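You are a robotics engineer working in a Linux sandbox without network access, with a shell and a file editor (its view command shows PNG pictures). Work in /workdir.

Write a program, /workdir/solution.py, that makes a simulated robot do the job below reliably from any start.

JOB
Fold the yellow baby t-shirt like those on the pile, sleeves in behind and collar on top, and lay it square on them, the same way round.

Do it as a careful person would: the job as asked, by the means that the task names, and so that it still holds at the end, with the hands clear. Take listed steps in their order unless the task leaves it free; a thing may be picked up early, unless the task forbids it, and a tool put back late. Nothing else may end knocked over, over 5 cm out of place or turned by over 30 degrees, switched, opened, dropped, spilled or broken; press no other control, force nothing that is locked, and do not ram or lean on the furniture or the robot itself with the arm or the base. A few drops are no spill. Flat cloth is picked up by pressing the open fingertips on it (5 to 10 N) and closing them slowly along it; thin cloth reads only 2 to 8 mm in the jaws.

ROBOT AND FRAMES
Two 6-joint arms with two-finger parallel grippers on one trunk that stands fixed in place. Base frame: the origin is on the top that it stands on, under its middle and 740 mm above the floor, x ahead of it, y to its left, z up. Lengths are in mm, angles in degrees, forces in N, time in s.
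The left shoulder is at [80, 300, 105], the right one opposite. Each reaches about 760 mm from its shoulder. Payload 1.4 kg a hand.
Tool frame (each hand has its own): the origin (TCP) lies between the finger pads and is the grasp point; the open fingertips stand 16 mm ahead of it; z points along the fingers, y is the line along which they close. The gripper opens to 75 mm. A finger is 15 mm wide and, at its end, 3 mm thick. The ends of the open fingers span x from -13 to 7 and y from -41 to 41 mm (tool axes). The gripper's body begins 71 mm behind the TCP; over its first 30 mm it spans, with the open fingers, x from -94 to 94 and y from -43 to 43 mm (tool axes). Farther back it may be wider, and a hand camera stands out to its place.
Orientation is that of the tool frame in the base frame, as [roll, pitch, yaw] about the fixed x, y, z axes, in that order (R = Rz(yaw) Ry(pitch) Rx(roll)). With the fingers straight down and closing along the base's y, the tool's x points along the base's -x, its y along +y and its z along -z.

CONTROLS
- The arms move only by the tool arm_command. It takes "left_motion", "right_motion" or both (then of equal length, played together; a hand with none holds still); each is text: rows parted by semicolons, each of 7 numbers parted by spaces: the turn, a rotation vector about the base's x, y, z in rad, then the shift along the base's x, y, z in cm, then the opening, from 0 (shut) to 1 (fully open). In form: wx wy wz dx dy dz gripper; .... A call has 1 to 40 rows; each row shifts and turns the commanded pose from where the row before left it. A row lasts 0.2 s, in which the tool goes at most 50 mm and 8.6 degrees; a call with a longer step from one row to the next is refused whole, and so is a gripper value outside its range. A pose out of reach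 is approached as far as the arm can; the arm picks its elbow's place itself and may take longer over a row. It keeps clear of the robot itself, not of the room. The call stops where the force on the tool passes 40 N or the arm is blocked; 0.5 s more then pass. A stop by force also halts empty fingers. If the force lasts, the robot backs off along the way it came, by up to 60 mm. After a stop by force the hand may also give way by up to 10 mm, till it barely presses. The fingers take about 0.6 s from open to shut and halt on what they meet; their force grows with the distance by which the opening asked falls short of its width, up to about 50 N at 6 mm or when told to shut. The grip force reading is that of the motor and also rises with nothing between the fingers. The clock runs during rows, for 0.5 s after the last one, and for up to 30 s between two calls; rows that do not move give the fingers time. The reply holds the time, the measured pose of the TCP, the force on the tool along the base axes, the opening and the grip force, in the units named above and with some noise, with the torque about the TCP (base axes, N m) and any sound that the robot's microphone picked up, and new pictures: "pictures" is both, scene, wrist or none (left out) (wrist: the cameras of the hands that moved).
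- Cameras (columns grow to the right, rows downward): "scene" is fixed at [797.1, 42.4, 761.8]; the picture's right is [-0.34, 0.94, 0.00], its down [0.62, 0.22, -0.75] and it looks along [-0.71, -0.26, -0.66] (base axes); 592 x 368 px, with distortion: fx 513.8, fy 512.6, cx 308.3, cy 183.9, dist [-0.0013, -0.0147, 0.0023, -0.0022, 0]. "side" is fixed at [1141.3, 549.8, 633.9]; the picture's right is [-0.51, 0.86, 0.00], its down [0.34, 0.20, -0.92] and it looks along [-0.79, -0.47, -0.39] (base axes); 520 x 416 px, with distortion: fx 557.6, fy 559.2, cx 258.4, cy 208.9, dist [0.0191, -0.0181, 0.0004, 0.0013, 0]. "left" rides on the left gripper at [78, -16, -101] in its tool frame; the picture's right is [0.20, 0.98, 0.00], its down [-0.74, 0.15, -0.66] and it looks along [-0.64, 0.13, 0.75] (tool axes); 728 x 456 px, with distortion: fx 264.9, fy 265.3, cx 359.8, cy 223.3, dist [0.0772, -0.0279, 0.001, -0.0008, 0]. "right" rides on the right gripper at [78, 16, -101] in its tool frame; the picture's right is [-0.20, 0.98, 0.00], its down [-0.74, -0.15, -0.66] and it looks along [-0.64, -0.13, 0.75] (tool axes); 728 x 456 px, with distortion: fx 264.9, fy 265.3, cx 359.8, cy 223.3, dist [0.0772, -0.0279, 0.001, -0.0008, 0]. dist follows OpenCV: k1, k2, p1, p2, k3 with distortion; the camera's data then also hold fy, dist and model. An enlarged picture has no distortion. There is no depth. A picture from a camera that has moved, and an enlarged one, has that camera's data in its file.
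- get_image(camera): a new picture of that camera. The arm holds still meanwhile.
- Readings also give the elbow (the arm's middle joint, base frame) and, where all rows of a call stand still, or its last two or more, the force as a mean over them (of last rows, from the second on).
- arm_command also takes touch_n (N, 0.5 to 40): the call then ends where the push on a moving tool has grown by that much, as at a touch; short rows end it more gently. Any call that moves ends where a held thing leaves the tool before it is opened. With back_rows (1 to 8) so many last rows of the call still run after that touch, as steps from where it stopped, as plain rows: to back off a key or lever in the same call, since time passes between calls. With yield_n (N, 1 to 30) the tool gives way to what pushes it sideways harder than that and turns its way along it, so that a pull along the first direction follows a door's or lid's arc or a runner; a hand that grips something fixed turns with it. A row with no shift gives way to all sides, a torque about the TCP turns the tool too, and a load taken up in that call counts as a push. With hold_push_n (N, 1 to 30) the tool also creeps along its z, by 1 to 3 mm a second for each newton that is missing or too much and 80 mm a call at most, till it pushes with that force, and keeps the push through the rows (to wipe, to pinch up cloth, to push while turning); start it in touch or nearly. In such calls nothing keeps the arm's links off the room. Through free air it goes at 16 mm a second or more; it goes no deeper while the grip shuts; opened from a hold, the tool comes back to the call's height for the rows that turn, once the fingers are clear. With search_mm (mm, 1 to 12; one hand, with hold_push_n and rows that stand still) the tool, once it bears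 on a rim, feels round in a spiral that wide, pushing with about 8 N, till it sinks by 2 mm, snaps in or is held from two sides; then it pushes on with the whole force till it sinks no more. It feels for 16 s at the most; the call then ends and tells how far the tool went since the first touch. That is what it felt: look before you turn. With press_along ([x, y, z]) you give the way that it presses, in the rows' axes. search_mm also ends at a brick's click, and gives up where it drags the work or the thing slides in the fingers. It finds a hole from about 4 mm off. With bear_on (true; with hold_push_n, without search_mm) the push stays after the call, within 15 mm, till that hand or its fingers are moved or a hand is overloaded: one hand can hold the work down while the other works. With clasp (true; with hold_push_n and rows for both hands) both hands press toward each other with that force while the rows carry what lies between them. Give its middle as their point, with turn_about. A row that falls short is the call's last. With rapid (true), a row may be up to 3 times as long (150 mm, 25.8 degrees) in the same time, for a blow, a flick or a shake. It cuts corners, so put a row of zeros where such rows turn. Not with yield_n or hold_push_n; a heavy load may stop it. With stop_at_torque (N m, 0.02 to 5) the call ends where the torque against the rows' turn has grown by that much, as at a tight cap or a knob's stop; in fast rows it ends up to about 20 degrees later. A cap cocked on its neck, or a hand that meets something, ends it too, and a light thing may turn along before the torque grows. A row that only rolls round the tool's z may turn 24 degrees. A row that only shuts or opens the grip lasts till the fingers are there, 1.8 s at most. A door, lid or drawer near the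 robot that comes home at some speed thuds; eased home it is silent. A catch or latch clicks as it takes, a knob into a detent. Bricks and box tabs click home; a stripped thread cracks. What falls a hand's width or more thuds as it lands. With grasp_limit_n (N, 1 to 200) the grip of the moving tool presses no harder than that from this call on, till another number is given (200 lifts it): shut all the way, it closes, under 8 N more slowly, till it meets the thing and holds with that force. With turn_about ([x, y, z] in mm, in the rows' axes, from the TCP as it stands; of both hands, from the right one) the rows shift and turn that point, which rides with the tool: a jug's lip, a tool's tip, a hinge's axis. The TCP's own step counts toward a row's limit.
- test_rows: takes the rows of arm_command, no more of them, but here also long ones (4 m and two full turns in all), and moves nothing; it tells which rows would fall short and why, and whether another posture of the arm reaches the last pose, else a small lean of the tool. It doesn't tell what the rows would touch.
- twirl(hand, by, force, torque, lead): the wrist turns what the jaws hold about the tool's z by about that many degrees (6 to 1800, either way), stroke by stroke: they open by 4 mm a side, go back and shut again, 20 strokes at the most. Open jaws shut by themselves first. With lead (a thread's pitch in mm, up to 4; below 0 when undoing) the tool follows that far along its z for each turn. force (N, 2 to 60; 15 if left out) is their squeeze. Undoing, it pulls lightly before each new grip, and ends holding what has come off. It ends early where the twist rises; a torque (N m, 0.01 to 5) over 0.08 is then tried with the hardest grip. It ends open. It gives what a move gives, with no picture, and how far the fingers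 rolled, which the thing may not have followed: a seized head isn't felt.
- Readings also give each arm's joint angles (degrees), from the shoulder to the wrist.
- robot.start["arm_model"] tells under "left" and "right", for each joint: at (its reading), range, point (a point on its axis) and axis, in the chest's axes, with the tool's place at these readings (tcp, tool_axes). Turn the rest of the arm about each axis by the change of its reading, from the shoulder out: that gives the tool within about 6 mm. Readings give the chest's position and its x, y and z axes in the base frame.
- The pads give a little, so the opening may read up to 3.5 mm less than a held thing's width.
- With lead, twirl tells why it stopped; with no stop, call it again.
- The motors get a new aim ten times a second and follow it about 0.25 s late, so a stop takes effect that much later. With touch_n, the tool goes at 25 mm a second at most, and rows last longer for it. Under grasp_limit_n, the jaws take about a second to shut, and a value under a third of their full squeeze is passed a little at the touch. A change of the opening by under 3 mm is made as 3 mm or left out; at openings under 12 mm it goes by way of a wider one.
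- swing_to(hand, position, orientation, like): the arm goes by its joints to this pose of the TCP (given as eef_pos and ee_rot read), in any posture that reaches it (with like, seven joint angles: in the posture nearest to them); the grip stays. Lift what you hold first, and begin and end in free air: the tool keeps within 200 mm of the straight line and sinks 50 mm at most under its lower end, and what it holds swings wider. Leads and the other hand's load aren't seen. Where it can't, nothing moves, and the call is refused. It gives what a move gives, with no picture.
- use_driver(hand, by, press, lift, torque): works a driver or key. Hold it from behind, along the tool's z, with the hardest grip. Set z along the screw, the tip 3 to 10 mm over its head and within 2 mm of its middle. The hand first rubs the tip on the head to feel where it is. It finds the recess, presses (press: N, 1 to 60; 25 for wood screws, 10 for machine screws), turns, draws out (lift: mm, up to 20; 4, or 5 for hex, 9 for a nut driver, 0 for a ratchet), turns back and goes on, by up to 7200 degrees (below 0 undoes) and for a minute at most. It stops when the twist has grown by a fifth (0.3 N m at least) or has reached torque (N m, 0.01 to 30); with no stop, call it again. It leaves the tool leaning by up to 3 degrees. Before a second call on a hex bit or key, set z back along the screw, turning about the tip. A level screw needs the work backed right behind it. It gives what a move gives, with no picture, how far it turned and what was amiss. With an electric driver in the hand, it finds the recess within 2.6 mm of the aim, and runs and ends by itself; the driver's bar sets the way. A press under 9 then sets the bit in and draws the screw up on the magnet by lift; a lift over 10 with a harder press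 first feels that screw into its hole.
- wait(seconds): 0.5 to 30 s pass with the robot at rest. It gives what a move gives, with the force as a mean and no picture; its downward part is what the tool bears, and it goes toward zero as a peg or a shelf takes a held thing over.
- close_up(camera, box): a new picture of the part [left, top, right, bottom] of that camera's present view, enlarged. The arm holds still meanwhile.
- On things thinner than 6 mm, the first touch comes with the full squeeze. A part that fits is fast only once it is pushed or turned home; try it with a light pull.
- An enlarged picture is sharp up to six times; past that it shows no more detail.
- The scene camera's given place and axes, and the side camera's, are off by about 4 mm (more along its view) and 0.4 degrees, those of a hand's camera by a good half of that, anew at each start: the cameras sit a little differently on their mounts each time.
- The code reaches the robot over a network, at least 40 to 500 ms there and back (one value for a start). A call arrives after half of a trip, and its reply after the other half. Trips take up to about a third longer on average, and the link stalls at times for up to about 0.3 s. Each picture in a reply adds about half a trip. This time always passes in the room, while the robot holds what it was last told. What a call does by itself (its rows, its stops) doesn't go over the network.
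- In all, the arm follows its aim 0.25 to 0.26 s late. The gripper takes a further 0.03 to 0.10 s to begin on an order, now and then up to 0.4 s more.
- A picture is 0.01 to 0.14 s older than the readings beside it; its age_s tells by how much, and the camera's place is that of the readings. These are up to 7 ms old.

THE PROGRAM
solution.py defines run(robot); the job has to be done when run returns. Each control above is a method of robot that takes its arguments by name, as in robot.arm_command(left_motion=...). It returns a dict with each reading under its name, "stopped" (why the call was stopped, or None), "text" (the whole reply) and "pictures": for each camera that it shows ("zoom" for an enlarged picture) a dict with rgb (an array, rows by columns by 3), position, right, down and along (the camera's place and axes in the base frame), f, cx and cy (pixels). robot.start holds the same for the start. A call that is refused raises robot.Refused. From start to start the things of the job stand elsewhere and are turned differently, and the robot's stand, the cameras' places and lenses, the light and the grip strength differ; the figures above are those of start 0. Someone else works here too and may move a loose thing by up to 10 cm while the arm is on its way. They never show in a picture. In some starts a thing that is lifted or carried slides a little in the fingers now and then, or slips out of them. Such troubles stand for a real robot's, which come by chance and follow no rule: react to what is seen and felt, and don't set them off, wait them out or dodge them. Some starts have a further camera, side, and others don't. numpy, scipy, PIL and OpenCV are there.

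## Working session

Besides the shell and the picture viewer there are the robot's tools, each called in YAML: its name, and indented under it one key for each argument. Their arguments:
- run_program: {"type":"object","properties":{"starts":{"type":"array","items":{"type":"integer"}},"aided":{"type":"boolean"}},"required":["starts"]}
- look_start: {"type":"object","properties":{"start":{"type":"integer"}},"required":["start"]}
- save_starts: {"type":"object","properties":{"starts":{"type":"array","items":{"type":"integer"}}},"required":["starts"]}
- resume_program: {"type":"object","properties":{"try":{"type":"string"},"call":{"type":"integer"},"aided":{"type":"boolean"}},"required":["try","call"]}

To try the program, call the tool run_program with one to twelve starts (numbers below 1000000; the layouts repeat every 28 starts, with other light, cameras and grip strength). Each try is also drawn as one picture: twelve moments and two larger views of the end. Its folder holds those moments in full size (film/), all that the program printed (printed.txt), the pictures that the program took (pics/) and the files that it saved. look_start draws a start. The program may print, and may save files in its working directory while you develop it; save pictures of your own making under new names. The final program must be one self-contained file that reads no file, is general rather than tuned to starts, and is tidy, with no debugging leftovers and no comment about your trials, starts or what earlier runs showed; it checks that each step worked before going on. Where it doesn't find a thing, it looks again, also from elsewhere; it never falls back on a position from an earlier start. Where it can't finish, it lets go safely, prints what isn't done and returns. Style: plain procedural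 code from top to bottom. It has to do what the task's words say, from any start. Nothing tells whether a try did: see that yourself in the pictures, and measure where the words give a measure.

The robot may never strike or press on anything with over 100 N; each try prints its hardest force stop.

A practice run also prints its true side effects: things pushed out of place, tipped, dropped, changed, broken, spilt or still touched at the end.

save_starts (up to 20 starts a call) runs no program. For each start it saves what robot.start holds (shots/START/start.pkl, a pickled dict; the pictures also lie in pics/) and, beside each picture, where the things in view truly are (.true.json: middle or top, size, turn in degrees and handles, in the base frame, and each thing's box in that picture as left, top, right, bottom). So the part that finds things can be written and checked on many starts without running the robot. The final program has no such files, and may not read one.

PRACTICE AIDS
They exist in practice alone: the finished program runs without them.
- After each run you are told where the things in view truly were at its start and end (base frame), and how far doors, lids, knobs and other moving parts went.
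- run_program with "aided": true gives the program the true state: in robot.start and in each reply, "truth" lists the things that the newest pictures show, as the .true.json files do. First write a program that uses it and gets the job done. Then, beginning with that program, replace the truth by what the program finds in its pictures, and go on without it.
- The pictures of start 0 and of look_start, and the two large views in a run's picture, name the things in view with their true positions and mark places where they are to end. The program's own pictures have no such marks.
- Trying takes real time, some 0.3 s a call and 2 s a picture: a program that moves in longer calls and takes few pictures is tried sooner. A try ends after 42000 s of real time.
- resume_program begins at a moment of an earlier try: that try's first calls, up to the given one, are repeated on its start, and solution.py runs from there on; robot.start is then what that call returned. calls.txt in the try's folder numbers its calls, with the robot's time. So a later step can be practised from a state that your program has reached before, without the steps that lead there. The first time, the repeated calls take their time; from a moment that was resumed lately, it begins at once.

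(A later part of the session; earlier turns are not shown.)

View /workdir/view/a.png

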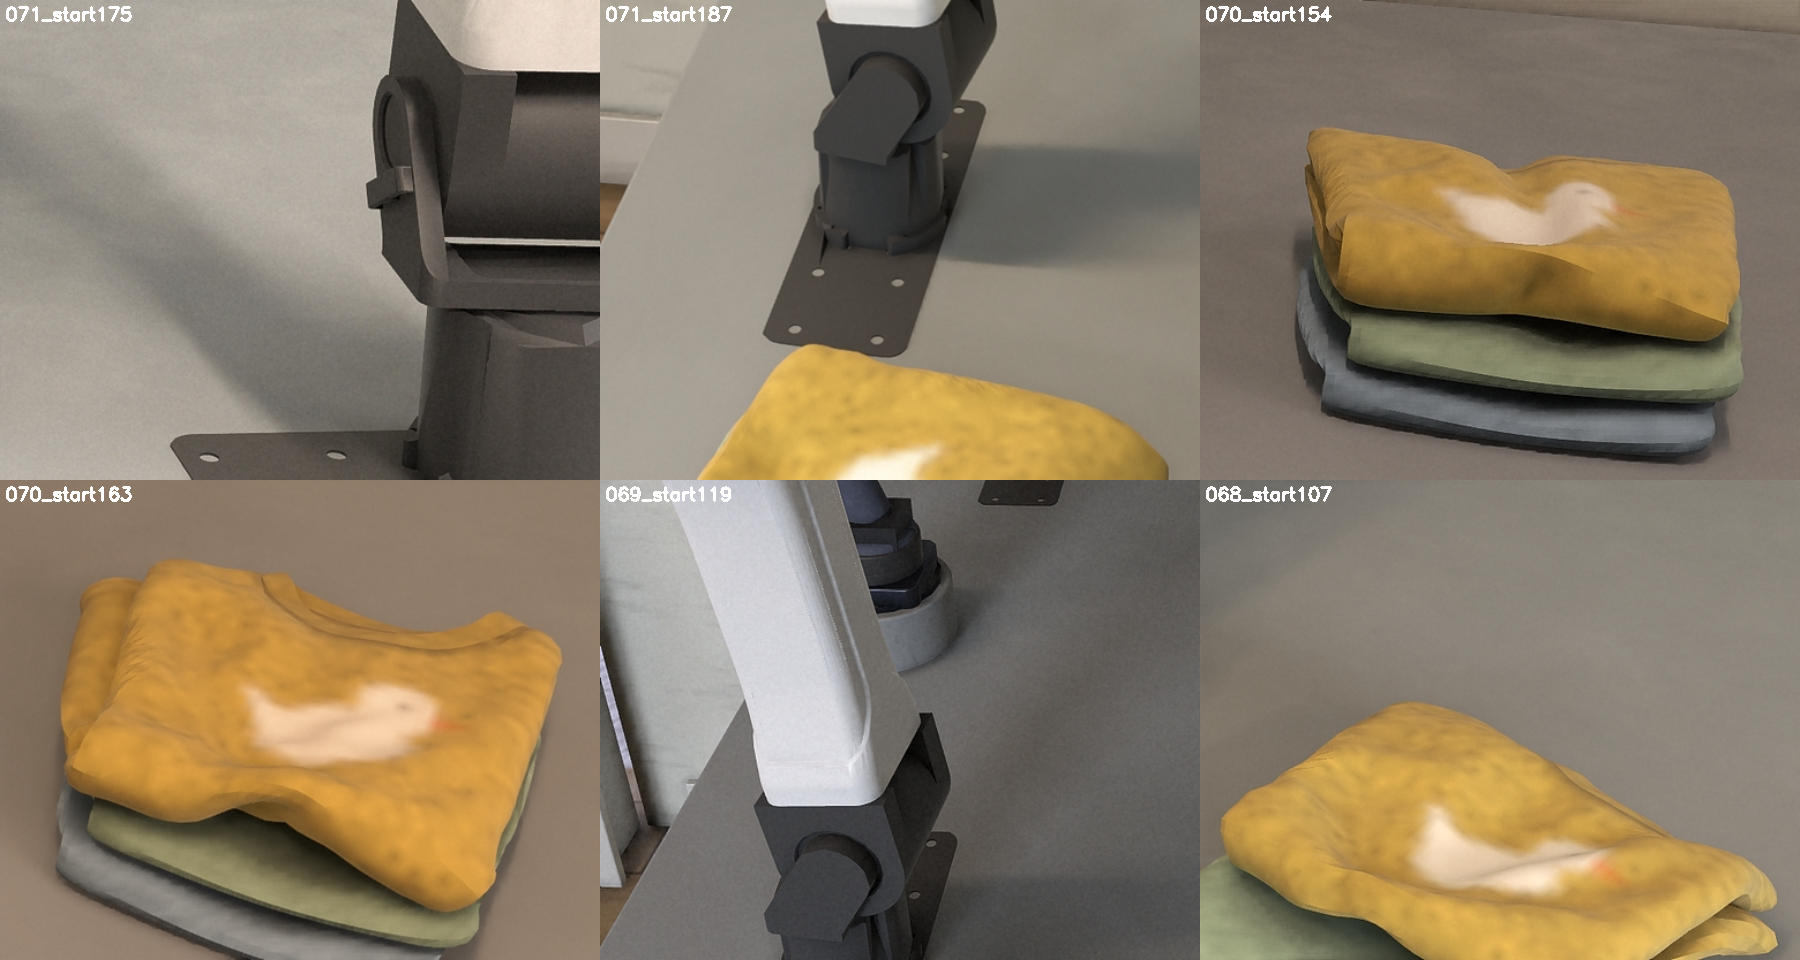

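```bash
cd /workdir; ls; wc -l src/*.py; cat build.sh
```

```text
__pycache__
build.sh
old
pics
runs
shots
solution.py
src
start0
tools
view
  231 src/act.py
   51 src/dbg.py
    8 src/e23.py
    9 src/e24.py
   13 src/e25.py
   54 src/e26.py
   44 src/e26lib.py
   36 src/e27.py
   39 src/e28.py
   17 src/e29.py
   39 src/e30.py
   16 src/e31.py
   46 src/e32.py
  159 src/fit.py
  448 src/fold.py
  188 src/kin.py
   18 src/main0.py
    5 src/mk.py
  144 src/mot.py
    1 src/off6.py
    6 src/res.py
   96 src/top.py
  141 src/vis.py
 1809 total
#!/bin/bash
# build.sh part... : solution.py = library + parts
cd /workdir; (cd src; cat kin.py mot.py vis.py top.py fit.py act.py fold.py dbg.py "$@") > solution.py
```

```bash
cd /workdir; cat src/fold.py | head -520
```

```text
# ---------------------------------------------------------------- looking

MOST_STEPS = 150


def find_table():
    """Notes the table's grey in each hand's camera, and how far ahead it ends."""
    cameras = views_from(SURVEY)
    state["edge"] = min(map(table_edge, cameras))
    state["farthest"] += 150.0 * (state["edge"] < FARTHEST)
    state["grey"] = {camera["hand"]: camera["grey"] for camera in cameras}
    say("EDGE", list(map(table_edge, cameras)))


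def find_things(height=8.0):
    """Notes where the pile and the basket stand; gives the cameras that have looked, and the shirt's cells."""
    state["steps"] += 1
    if state["steps"] > MOST_STEPS:
        raise Failed("the t-shirt has not come out neatly folded on the pile, after many tries")
    for further in ([], [PARKED], [OUTWARD]):
        cameras, found = [], []
        for postures in (*further, ASIDE, SURVEY):
            views = views_from(postures) + ([look("scene")] if postures is PARKED else [])
            found += [(length(pile[0][0] - view["position"][:2]), pile) for view, pile in zip(views, map(pile_in, views)) if pile]
            cameras = views + cameras
        if found:
            state["pile"], state["pile size"] = min(found, key=lambda sight: sight[0])[1]
            say("  pile", state["pile"][0], heading(state["pile"][1][0]), state["pile size"])
        mask = shirt_mask(cameras, height)
        keep_cameras(cameras)
        if "pile" in state and mask.sum() > 6000:
            pile = box(state["pile"], *np.outer(state["pile size"] - 30.0, (-0.5, 0.5)))
            state["clear"] = np.minimum(distance_to(pile) - 15.0, distance_to(np.any(list(map(basket_cells, cameras[2:4])), 0))).clip(0.0)
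            return cameras, mask
    raise Failed("the yellow t-shirt is not to be seen" if "pile" in state else "the pile of folded shirts is not to be seen")


def lane(half):
    """The y about which something of this half width lies clear of pile and basket, and in reach of both hands."""
    taken = points_of(state["clear"] < 1.0)[:, 1]
    return min(np.min(taken[taken > 0.0], initial=300.0) - 25.0 - half, -50.0)


# ---------------------------------------------------------------- spreading the shirt out

def laying(spots, inwards, wide, apart, hang, end, line, run, **grip):
    """Lifts the shirt till it hangs, turns the spots' line, and draws it down over the length run to the frame end."""
    middle = np.mean(spots, 0)
    turn = wrap(line - heading(spots[0] - spots[-1])) * (len(spots) - 1)
    hub = out_of(end, (np.clip(into(end, middle)[0], 130.0, 200.0), 0.0))
    close, low = length(spots[0] - spots[-1]), min(hang, run - 20.0)
    way = [(0.85 * middle + 0.15 * hub, 80.0, 0.0, close, 0.0), ((middle + hub) / 2, 0.85 * hang, 0.4, close, 0.0),
           (hub, hang + 30.0, 1.0, close, 0.0), (hub, hang + 30.0, 1.0, wide, 0.0)]
    way += [(out_of(end, (u, 0.0)), z, 1.0, apart, tilt) for u, z, tilt in (
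        (run, hang + 15.0, 0.0), (0.75 * run, low - 40.0, 0.0), (40.0, 25.0, 10.0), (0.0, 14.0, 15.0))]
    return action(spots, inwards, [[stop(xy + gap / 2 * toward(heading(spot - middle) + share * turn), z, share * turn, tilt * end[1][0])
                                    for xy, z, share, gap, tilt in way] for spot in spots], BRUSH_OFF, **grip)


def aside():
    """Where a lay across the table ends, clear of the pile."""
    return frame_at((min(state["edge"] - 135.0, 310.0), lane(0.0) + 50.0), -90.0)


def spreadings(corners, edge, run, apart=None):
    """Ways to lay the shirt across the table by one corner, or toward the robot by two that are held that far apart."""
    spots, inwards = [point + (26.0 if edge else 14.0) * inward for point, inward, _ in corners], [inward for _, inward, _ in corners]
    if len(corners) == 1:
        ways = [(0.0, 0.0, 385.0, aside(), 0.0, run)]
    else:
        wide, spans = (apart, (apart, 0.88 * apart, 0.75 * apart)) if apart else (410.0, (330.0,))
        lines = sorted((90.0, -90.0), key=lambda line: abs(wrap(line - heading(spots[0] - spots[1]))))
        ways = [(wide, gap, 250.0 if wide > 300.0 else 290.0, frame_at((x, lane(gap / 2 + 22.0)), 0.0), line, 520.0 - x)
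                for gap in spans for x in (190.0, 205.0, 230.0) for line in lines]
    return (laying(spots, inwards, *way, slack=45.0 if edge else 90.0, thick=28.0, edge=edge) for way in ways)


def lay(plan, mask, layings):
    """Lays the shirt by the plan. Two hands first draw it taut and go on by the layings for that span, which is returned."""
    span, pair = 0.0, len(plan["jobs"]) == 2
    if not grab(plan, mask):
        state["held"] = state["held"] if state["moved"] else [job["spot"] for job in plan["jobs"].values()]
        return span
    if pair and carry(plan, 0, 3):
        move(paths_of(plan, stops_of(plan, 3, 4)), speed=8.0, touch_n=6.0)
        left, right = (p + axes @ FINGERTIPS for p, axes in map(pose, HANDS))
        span = length(left - right)
        say("  span", round(span))
        plan = replanned(plan, layings(0.96 * span)) or plan
    finish(plan, 4 * pair)
    state["held"] = [job["end"] for job in plan["jobs"].values()]
    return span


def spread(mask):
    """Opens the shirt out: by two corners if they lie far apart, else by the one that hung lowest the last time."""
    middle = points_of(mask)[distance_to(~mask)[mask].argmax()]
    held = state["held"] or [middle]
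    corners = corners_of(grown(grown(mask, -5), 5) & box(frame_at((0, 0), 0), (0, state["edge"]), (-900, 900)))
    corners = [corner for corner in corners if state["clear"][cell(corner[0])] > 15.0 and not floor_at(middle)]

    def farthest_from(places):
        return sorted(corners, key=lambda corner: 0.8 * max(corner[2], 70.0) - length(corner[0] - places).min())

    least = 240.0 if mask.sum() > 50000 else state["least"]
    pairs = [(first, second) for first in farthest_from(held)[:2] for second in farthest_from([first[0]])
             if length(first[0] - held).min() > 70.0 and length(first[0] - second[0]) > least]
    choices = itertools.product((430.0, 250.0), pairs + list(zip(farthest_from(held))), (True, False))
    for run, chosen, edge in (*choices, (250.0, [(middle, toward(0.0), 180.0)], False)):
        plan = first_plan(spreadings(chosen, edge, run))
        if plan:
            break
    else:
        raise Failed("the shirt is out of reach")
    say("SPREAD", [(c[0].round(), round(c[2])) for c in chosen], round(length(chosen[0][0] - chosen[-1][0])), edge, run)
    state["least"] = min(state["least"] - 20.0, 335.0) if len(chosen) == 1 else np.inf
    if lay(plan, mask, partial(spreadings, chosen, edge, run)) > 320.0:
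        state["least"] = 200.0


def folding_place(sleeve):
    """Where the hem is to lie for the shirt to be on the table, with this much room for its left sleeve, and near the robot's middle."""
    x = np.clip(state["edge"] - 315.0, 120.0, 170.0)
    outline = [(u, min(sleeve, HALF_WIDTH + 25.0)) for u in (0.0, 60.0, 120.0)] + [(u, sleeve) for u in (200.0, 250.0, 300.0)]
    free = [y for y in range(-170, -19, 5) if state["clear"][cell(np.add(outline, (x, y)))].min() > 15.0]
    return frame_at((x, max(free, default=-170.0)), 0.0)


def hem_layings(spots, hem, end, runs, apart=None):
    """Ways to lay the shirt by the corners of its hem, held that far apart, to the frame end."""
    return (laying(spots, [hem[1][0]] * 2, apart or 220.0, apart or 204.0, 303.0, end, heading(end[1][1]), run, slack=45.0) for run in runs)


def lay_by_hem(mask, hem, face_up):
    """Lays the shirt face down at the folding place or, where that needs too great a turn, part of the way round.

    Tells whether it was laid at the folding place.
    """
    spots = []
    for side in SIDES[::-1] if face_up else SIDES:
        v = side * (edge_at(mask, hem, 24.0, side) - 24.0)
        spots.append(out_of(hem, (extent(mask, hem, 0, v)[0] + 22.0, v)))
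    x, y = folding_place(200.0)[0]
    direct = partial(hem_layings, spots, hem, frame_at((max(x + 25.0, 158.0), np.clip(y, -145.0, -25.0)), 0.0), (368.0, 340.0))
    for layings in (direct, partial(hem_layings, spots, hem, aside(), (340.0, 290.0, 240.0, 190.0))):
        plan = first_plan(layings())
        if plan:
            say("HEM", hem[0], round(heading(hem[1][0])), "up" * int(face_up), "direct" if layings is direct else "turn", round(length(spots[0] - spots[1])))
            lay(plan, mask, layings)
            return layings is direct
    spread(mask)
    return False


def flat_frame(mask, hem):
    """The frame of the shirt if it lies flat with its sleeves out and its collar ahead, else None."""
    rows = np.array([30.0, 70.0, 110.0, 150.0])
    edges = np.array([extent(mask, hem, 1, u) for u in rows])
    slope, start = np.polyfit(rows, edges.mean(1), 1)
    frame = frame_at(out_of(hem, (0.0, start + 30.0 * slope)), heading(hem[1][0]) + np.degrees(slope) / 2)
    ends = [out_of(frame, (extent(mask, frame, 0, v)[1], v)) for v in (-85.0, -42.0, 0.0, 42.0, 85.0)]
    short = [(u - into(frame, end)[0]) * (end[0] < state["edge"] - 12.0) for u, end in zip((304, 325, 315, 325, 304), ends)]
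    sleeves = [(side * into(frame, points_of(mask))[:, 1]).max() for side in SIDES]
    say("  flat?", frame[0], round(heading(frame[1][0])), "widths", np.ptp(edges, axis=1), "short", np.array(short), "sleeves", np.array(sleeves))
    flat = np.ptp(edges, axis=1).min() > 2 * HALF_WIDTH - 12.0 and max(short) < 22.0 and min(sleeves) > 144.0
    way = heading(frame[1][0]) + heading((SHIRT_LENGTH, 0.8 * neck_in(mask, frame)))
    say(*["  edges", frame[0], round(way, 1), "neck"] if flat else [""])
    return frame_at(frame[0], way) if flat and abs(way) < 30.0 else None


def flatten():
    """Works on the shirt till it lies flat and face down; gives its cells and its frame."""
    lays_left, smoothed, state["held"] = 0, False, []
    while True:
        cameras, mask = find_things()
        hem = hem_in(mask, state["held"])
        face_up = hem and is_face_up(cameras, mask, hem)
        frame = hem and not face_up and flat_frame(mask, hem)
        if frame and smoothed:
            return mask, frame
        smoothed = hem and lays_left > 0 and not face_up
        if hem and lays_left > 0:
            lays_left -= 1 + 2 * lay_by_hem(mask, hem, face_up)
        else:
            spread(mask)
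            lays_left = 7


# ---------------------------------------------------------------- folding and stacking

PACKET = np.array([166.0, 146.0])  # the length and width to which the shirt is folded
STACKED = np.array([176.0, 160.0])  # and those that it then takes, like the shirts of the pile
ROWS = {"body": np.array([20.0, 60.0, 100.0]), "sleeve": np.array([150.0, 195.0, 240.0, 280.0])}


def edges_of(mask, frame, side, parts=ROWS):
    return np.array([edge_at(mask, frame, u, side) for part in parts for u in ROWS[part]])


def followed(before, frame, side):
    """The shirt's cells and frame after a step that has left its hem and this side's edge as they were."""
    after, rows, own = find_things(9.0)[1], np.linspace(30.0, 170.0, 6), into(frame, points_of(before))
    edges, points, fits = [edge_at(before, frame, u, side) for u in rows], points_of(after), []
    for way in heading(frame[1][0]) + np.array([0.0, -20.0, 20.0]):
        now = frame_at(out_of(frame_at(points.mean(0), way), -own.mean(0)), way)
        for _ in range(4):
            ahead = np.percentile(into(now, points)[:, 0], 2) - np.percentile(own[:, 0], 2)
            off = side * np.subtract([edge_at(after, now, u + ahead, side) for u in rows], edges)
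            slope, start = np.polyfit(rows, off, 1)
            now = frame_at(out_of(now, (ahead, start)), heading(now[1][0]) + heading((1.0, slope)))
        fits.append((off.std() + 100.0 * (~before[cell(out_of(frame, into(now, points)))]).mean(), now))
    misfit, now = min(fits, key=lambda fit: fit[0])
    say("  edges", now[0], round(heading(now[1][0]), 1), edges_of(after, now, 1.0), edges_of(after, now, -1.0), misfit)
    if misfit > 16.0:
        raise Rumpled
    return after, now


def placed(mask, frame, sleeve):
    """Slides the shirt by its leading edge to the folding place, unless it lies near enough; gives its cells and frame."""
    for slack in (1.0, 1.6):
        place = folding_place(sleeve)
        (x, y), turn = frame[0] - place[0], heading(frame[1][0])
        if max(frame[0][0] - 125.0, x + 8.0) > 0.0 and max(x / 15.0, -y / 21.0, y / 12.0, abs(turn) / 9.0) < slack:
            break
        y += 3.0 * turn
        grips = itertools.product((55.0, 235.0), [-np.sign(y)]) if abs(y) > abs(x) else itertools.product([25.0 if x > 0 else 250.0], SIDES)
        spots = [(u, side * min(edge_at(mask, frame, u, side) - 24.0, HALF_WIDTH + 15.0)) for u, side in grips]
        say("SLIDE", place[0], np.array(spots).ravel())
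        slide(mask, out_of(frame, spots), out_of(place, spots))
        mask, frame = followed(mask, frame, -1.0)
    return mask, frame


def side_folds(mask, frame, side, parts, pull=0.0):
    """Ways to turn these parts of one side onto the back, the sleeve farther by pull."""
    rows, out = np.arange(172.0, 300.0, 8.0), side * frame[1][1]
    edges = np.array([edge_at(mask, frame, u, side) for u in rows])
    cuff = min(np.average(rows, weights=np.maximum(edges - edges.max() + 30.0, 0.0)) + 14.0, 256.0)
    for low, opening in itertools.product((32.0, 52.0), (40.0, 30.0)):
        near, far = edge_at(mask, frame, low, side) - 16.0, edge_at(mask, frame, cuff, side) - 20.0
        inner, end = 39.0 - 6.0 * side, np.interp(far, (120.0, 190.0), (70.0 + 10.0 * side, 13.0)) - pull
        arches = {"body": (low, near, 0.1, [(near - 10, 20, 5), (near - 20, 30, 20), ((near - 20 + inner) / 2, 33, 35),
                                          (inner - 2, 30, 42), (inner - 3, 23, 48), (inner, 16, 50)]),
                  "sleeve": (cuff, far, 0.05, [(far - 12, 22, 0), (far - 24, 34, 0), ((far - 24 + end) / 2, 32 + 0.15 * (far - end), 0),
                                                (end, 38, 10), (end - 4, 30, 25), (end - 2, 22, 35)])}
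        spots, ways = [], []
        for u, start, slant, arch in map(arches.get, parts):
            spots.append(out_of(frame, (u, side * start)))
            ways.append([stop(out_of(frame, (u + slant * (v - start), side * v)), z, 0.0, tilt * out) for v, z, tilt in arch])
        yield action(spots, [-out, -out], ways, SIDE_OFF, opening, slack=30.0)


def crease_seen(hand, frame, side):
    """How far from the shirt's middle the hand that holds a sleeve sees the shoulder's crease."""
    camera = look(hand)
    cloth, seen = cloth_in(camera, 22.0)
    edges = {u: edge_at(largest(cloth), frame, u, side) for u in (210.0, 230.0, 250.0, 270.0) if cloth.any()}
    keep_views("held", [camera], frame=frame, side=side)
    say("  held", np.array(list(edges.values())), [int(seen[cell(out_of(frame, (u, side * (v + 5.0))))]) for u, v in edges.items()])
    return np.mean(sorted(v for u, v in edges.items() if v > 55.0 and seen[cell(out_of(frame, (u, side * (v + 5.0))))])[-2:] or 0.0)


def fold_side(mask, frame, side, parts):
    """Turns these parts of one side onto the back, drawing the sleeve on till the shoulder is seen to be narrow enough."""
    folds = partial(side_folds, mask, frame, side)
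    plan = first_plan(folds(parts), 90.0, [HANDS[::-int(side)][-len(parts):]]) or first_plan(folds(parts), 90.0)
    if not plan:
        parts = parts[-1:]
        plan = first_plan(folds(parts))
    say("SIDE", side, plan and [(h, parts[j["number"]]) for h, j in plan["jobs"].items()])
    if not plan or not grab(plan, mask):
        return
    hand, pull = max(plan["jobs"], key=lambda hand: plan["jobs"][hand]["number"]), 0.0
    for attempt in range(2 if carry(plan, 0, 4) and "sleeve" in parts else 0):
        excess = crease_seen(hand, frame, side) - PACKET[1] / 2 - 3.0
        if excess < 3.0:
            break
        pull += min(1.6 * excess, 28.0)
        plan = replanned(plan, folds(parts, pull)) or plan
        move(paths_of(plan, stops_of(plan, 3, 4)))
    finish(plan, 4)


def half_folds(mask, frame):
    """Ways to turn the hem of the narrowed shirt over onto its shoulders."""
    hem, chest = extent(mask, frame, 1, 28.0), extent(mask, frame, 1, 250.0)
    collar = np.clip(into(frame, points_of(mask))[:, 0].max(), SHIRT_LENGTH - 15.0, SHIRT_LENGTH + 3.0)
    for inset in (22.0, 17.0, 11.0):
        spots, ways = [], []
        for v, drift in zip(hem + [inset, -inset], (chest - hem).mean() + np.array([-3.0, 3.0])):
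            start = extent(mask, frame, 0, v)[0] + 21.0
            end = 2 * (collar - PACKET[0]) - 22.0 - start
            spots.append(out_of(frame, (start, v)))
            arch = [(0.02, 0.2, 0.0), (0.14, 0.4, 0.0), (0.5, 0.47, 5.0), (0.78, 0.39, 15.0), (0.94, 0.26, 25.0), (1.0, 0.14, 35.0)]
            ways.append([stop(out_of(frame, (start + share * (end - start), v + min(2 * share, 1.0) * drift)),
                              rise * (end - start), 0.0, -tilt * frame[1][0]) for share, rise, tilt in arch])
        yield action(spots, [frame[1][0]] * 2, ways, LIFT_OFF, opening=44.0, slack=35.0, thick=18.0)


def fold(mask, frame):
    """Folds the flat shirt into a packet that lies face down; gives its cells and frame."""
    for side in SIDES:
        for attempt in range(3):
            parts = [part for part, most in (("body", 100.0), ("sleeve", 128.0)) if edges_of(mask, frame, side, [part]).max() > most]
            if not parts:
                break
            if len(parts) == 2:
                mask, frame = placed(mask, frame, edges_of(mask, frame, 1.0).max() + 35.0 * (side > 0))
            fold_side(mask, frame, side, parts)
            mask, frame = followed(mask, frame, -side)
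        if np.abs(edges_of(mask, frame, side) - PACKET[1] / 2).max() > 22.0:
            raise Rumpled
    for attempt in range(3):
        slope, start = np.polyfit(np.concatenate(list(ROWS.values())), (edges_of(mask, frame, 1.0) - edges_of(mask, frame, -1.0)) / 2, 1)
        frame = frame_at(out_of(frame, (0.0, start)), heading(frame[1][0]) + np.degrees(slope))
        plan = first_plan(half_folds(mask, frame), 90.0) or first_plan(half_folds(mask, frame))
        say("HALF", into(frame, points_of(mask))[:, 0].max())
        if plan and grab(plan, mask):
            finish(plan)
            return find_things(18.0)[1], frame
        mask, frame = followed(mask, frame, 1.0)
    raise Rumpled


def packet_in(mask, way):
    """The frame in the middle of a packet's closed end that points about this way, its length and width, and how well it fills them."""
    middle, _, turn = cv2.minAreaRect(points_of(mask).astype(np.float32))
    frame = frame_at(middle, turn + 90.0 * np.round(wrap(way - turn) / 90.0))
    frame = fitted_box(2.0 * mask - 1.0, np.sqrt(12.0) * into(frame, points_of(mask)).std(0), frame)
    size = np.ptp(np.percentile(into(frame, points_of(mask)), [0.2, 99.8], axis=0), axis=0)
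    return (out_of(frame, (extent(mask, frame, 0, 0.0)[0], 0.0)), frame[1]), size, mask.sum() / size.prod()


def turnings(mask, packet, long, over, goal):
    """Ways to lift a packet by the corners of its closed end and to lay it, turned over or not, with its collar ahead in goal.

    From the third stop to the seventh the hands swing the collar ahead, so that it lands face up.
    """
    turn = wrap(heading(goal[1][0]) - heading(packet[1][0]) + 180.0 * over)
    corners = extent(mask, packet, 1, 35.0) + [24.0, -24.0]
    spots = out_of(packet, [(extent(mask, packet, 0, v)[0] + 32.0, v) for v in corners])
    floor, end = floor_at(goal[0]), 35.0 - long / 2
    for hover in np.arange(55.0 if floor else 85.0, 0.0, -10.0):
        way = [(out_of(packet, (u, corners.mean())), floor_at(spots[0]) + z, 0.0, 0.0) for u, z in ((35.0, 100.0), (60.0, long + 20.0))]
        way += [(out_of(goal, (a, 0.0)), floor + z, turn, tilt) for a, z, tilt in (
            (hover - 292.0, long + 20.0, 0.0), (hover - 182.0, long + 20.0, 1.0), (hover - 40.0, long + 5.0, 1.0), (hover - 8.0, 100.0, 10.0),
            (hover, 82.0, 10.0), (0.65 * hover + 0.35 * end, 82.0, 25.0), (0.2 * hover + 0.8 * end, 60.0, 30.0), (end, 24.0, 40.0))]
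        ways = [[stop(xy + v * toward(heading(packet[1][1]) + turned), z, turned, tilt * goal[1][0]) for xy, z, turned, tilt in way]
                for v in corners - corners.mean() + [-4.0, 4.0]]
        yield action(spots, [packet[1][0]] * 2, ways, SLIP_OFF, opening=56.0, slack=8.0, thick=30.0)


def haulings(packet, goal):
    """Ways for one hand to draw a packet by its closed end, like a trailer, round a bow and then straight up onto the pile."""
    shares, tongue = np.linspace(0.0, 1.0, 13), 100.0
    for straight in (230.0, 200.0, 170.0):
        tails = [out_of(packet, (32.0 + tongue, 0.0)), out_of(goal, (straight, 12.0))]
        bow = CubicHermiteSpline([0.0, 1.0], tails, -length(tails[1] - tails[0]) * np.array([packet[1][0], goal[1][0]]))
        places = bow(shares) + tongue * unit(bow(shares, 1))
        turns = np.unwrap(wrap(heading(-bow(shares, 1)) - heading(packet[1][0])), period=360.0)
        heights = np.interp(length(places - goal[0]), (170.0, 260.0), (PILE_HEIGHT + 45.0, 35.0))
        way = [*map(stop, places, heights, turns)] + [stop(out_of(goal, (a, 6.0)), PILE_HEIGHT + z, turns[-1], tilt * goal[1][0])
                                                      for a, z, tilt in ((-12.0, 42.0, 15.0), (-56.0, 26.0, 30.0))]
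        yield action(places[:1], [packet[1][0]], [way], SLIP_OFF, opening=56.0, slack=8.0, thick=30.0)


def pile_has_moved():
    """Looks at what shows of the pile, and notes its new place if that differs."""
    views = [pile_cells(look(name)) for name in ("scene", *HANDS)]
    votes = sum(weight * (2.0 * found - seen) for weight, (found, seen) in zip((0.3, 1.0, 1.0), views))
    pile = fitted_box(votes, state["pile size"], state["pile"], 15.0)
    say("  pile now", pile[0], heading(pile[1][0]), [int(found.sum()) for found, _ in views])
    moved = length(pile[0] - state["pile"][0]) > 15.0
    if moved:
        state["pile"] = pile
    return moved


def creases(camera, mask, collar, height):
    """The area, weighed by their darkness, of the grooves in the top of the folded shirt, but for its collar and print."""
    rgb, seen = top_view(camera, height)
    yellow, light = is_yellow(rgb), cv2.GaussianBlur(np.log(rgb[..., :2].sum(2)), (0, 0), 2.0)
    depth = cv2.morphologyEx(np.where(yellow, light, np.median(light[mask])), cv2.MORPH_BLACKHAT, disc(10))
    points = points_of(grown(mask, -12) & grown(yellow & seen, -8))
    return np.maximum(depth[cell(points[length(points - collar[0]) > 62.0])] - 0.06, 0.0).sum()


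def untidiness(cameras, mask, packet, fill):
    """The worst fault of the shirt on the pile, as a share of what may be allowed."""
    pile, points, top = (out_of(state["pile"], (5.0, 0.0)), state["pile"][1]), points_of(mask), PILE_HEIGHT + 25.0
    nearest = min(cameras, key=lambda camera: length(camera["position"][:2] - pile[0]) + (mask & ~top_view(camera, top)[1]).sum() / 10.0)
    front = mask & box(pile, (0.0, 150.0), (-150.0, 150.0))
    collar, clear = collar_in(cameras, front if front.any() else mask, top, heading(pile[1][0]) + np.array([-15.0, 0.0, 15.0]))
    beyond = np.percentile(into(pile, points), [0.2, 99.8], axis=0) * [[-1.0], [1.0]] - STACKED / 2
    own = into((points.mean(0), packet[1]), points)
    faults = {"overhang": beyond.max() / 14.0,
              "shortfall": -beyond.min() / 22.0,
              "size": np.abs(beyond.sum(0) - 2.0).max() / 20.0,
              "gaps in the outline": (1.0 - fill) / 0.18,
              "turn": abs(wrap(heading(packet[1][0]) - heading(pile[1][0]))) / 11.0,
              "part sticking out": (np.percentile(np.abs(own), 99.8, axis=0) - np.sqrt(3.0) * own.std(0) - 3.0).max() / 10.0,
              "collar hidden": (1.1 - clear) / 0.55,
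              "collar aside": abs(into(packet, out_of(collar, (-35.0, 0.0)))[1]) / 21.0,
              "print hidden": 3.0 - max(print_area(camera, grown(mask, -12), top) for camera in cameras) / 1000.0,
              "creases": creases(nearest, mask, collar, top + 5.0) / 130.0}
    say("RESULT", beyond.T.ravel(), "faults", np.array(list(faults.values())) * 100)
    keep(None, mask)
    zoom(at(points_of(mask).mean(0), 50), 200)
    return max(faults.values())


def stack(mask, frame):
    """Brings the packet, which lies face down, onto the pile, and lays it again till it is neat and square there, collar on top."""
    packet, size, fill = packet_in(mask, heading(frame[1][0]))
    long, face_down, floor = max(size[0], SHIRT_LENGTH - 4.0 - into(frame, packet[0])[0]), True, 0.0
    for good_enough in (0.0, 0.0, 0.85, 1.0):
        say("PACKET", packet[0], heading(packet[1][0]), size, long, fill)
        if fill < 0.78 or (np.abs(size - (PACKET + STACKED) / 2) > (35.0, 24.0)).any():
            break
        ways = partial(turnings, mask, packet, long, face_down)
        goal = frame_at((min(state["edge"] - 145.0, 310.0), lane(110.0)), 168.0) if face_down else state["pile"]
        plan = first_plan(ways(goal), 180.0) or first_plan(ways(goal))
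        direct = plan and not face_down
        if not (plan or floor or face_down):
            plan = first_plan(haulings(packet, goal))
        if not plan:
            say("NO STACK PLAN")
            break
        way, place = heading(packet[1][0]), packet[0]
        if grab(plan, mask):
            if carry(plan, 0, 3, rest=2) and direct and pile_has_moved():
                plan = replanned(plan, ways(state["pile"])) or plan
                move(paths_of(plan, stops_of(plan, 2, 3)[-1:]), rest=3)
            carry(plan, 3, 7, speed=149.5 if len(plan["jobs"]) == 2 else 48.0)
            finish(plan, 7)
            job = next(iter(plan["jobs"].values()))
            way, place, face_down = way + job["stops"][-1, 3] + 180.0 * face_down, job["end"], False
        floor = floor_at(place + 50.0 * toward(way))
        cameras, mask = find_things(floor + 18.0)
        packet, size, fill = packet_in(mask, way)
        long = long if face_down else max(size[0] - 8.0, long - 5.0)
        allowed = min(0.85 + state["steps"] / 300.0, good_enough if direct and size[1] < STACKED[1] + 8.0 else 1.0)
        if floor and untidiness(cameras, mask, packet, fill) < allowed:
            return
    raise Rumpled
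```

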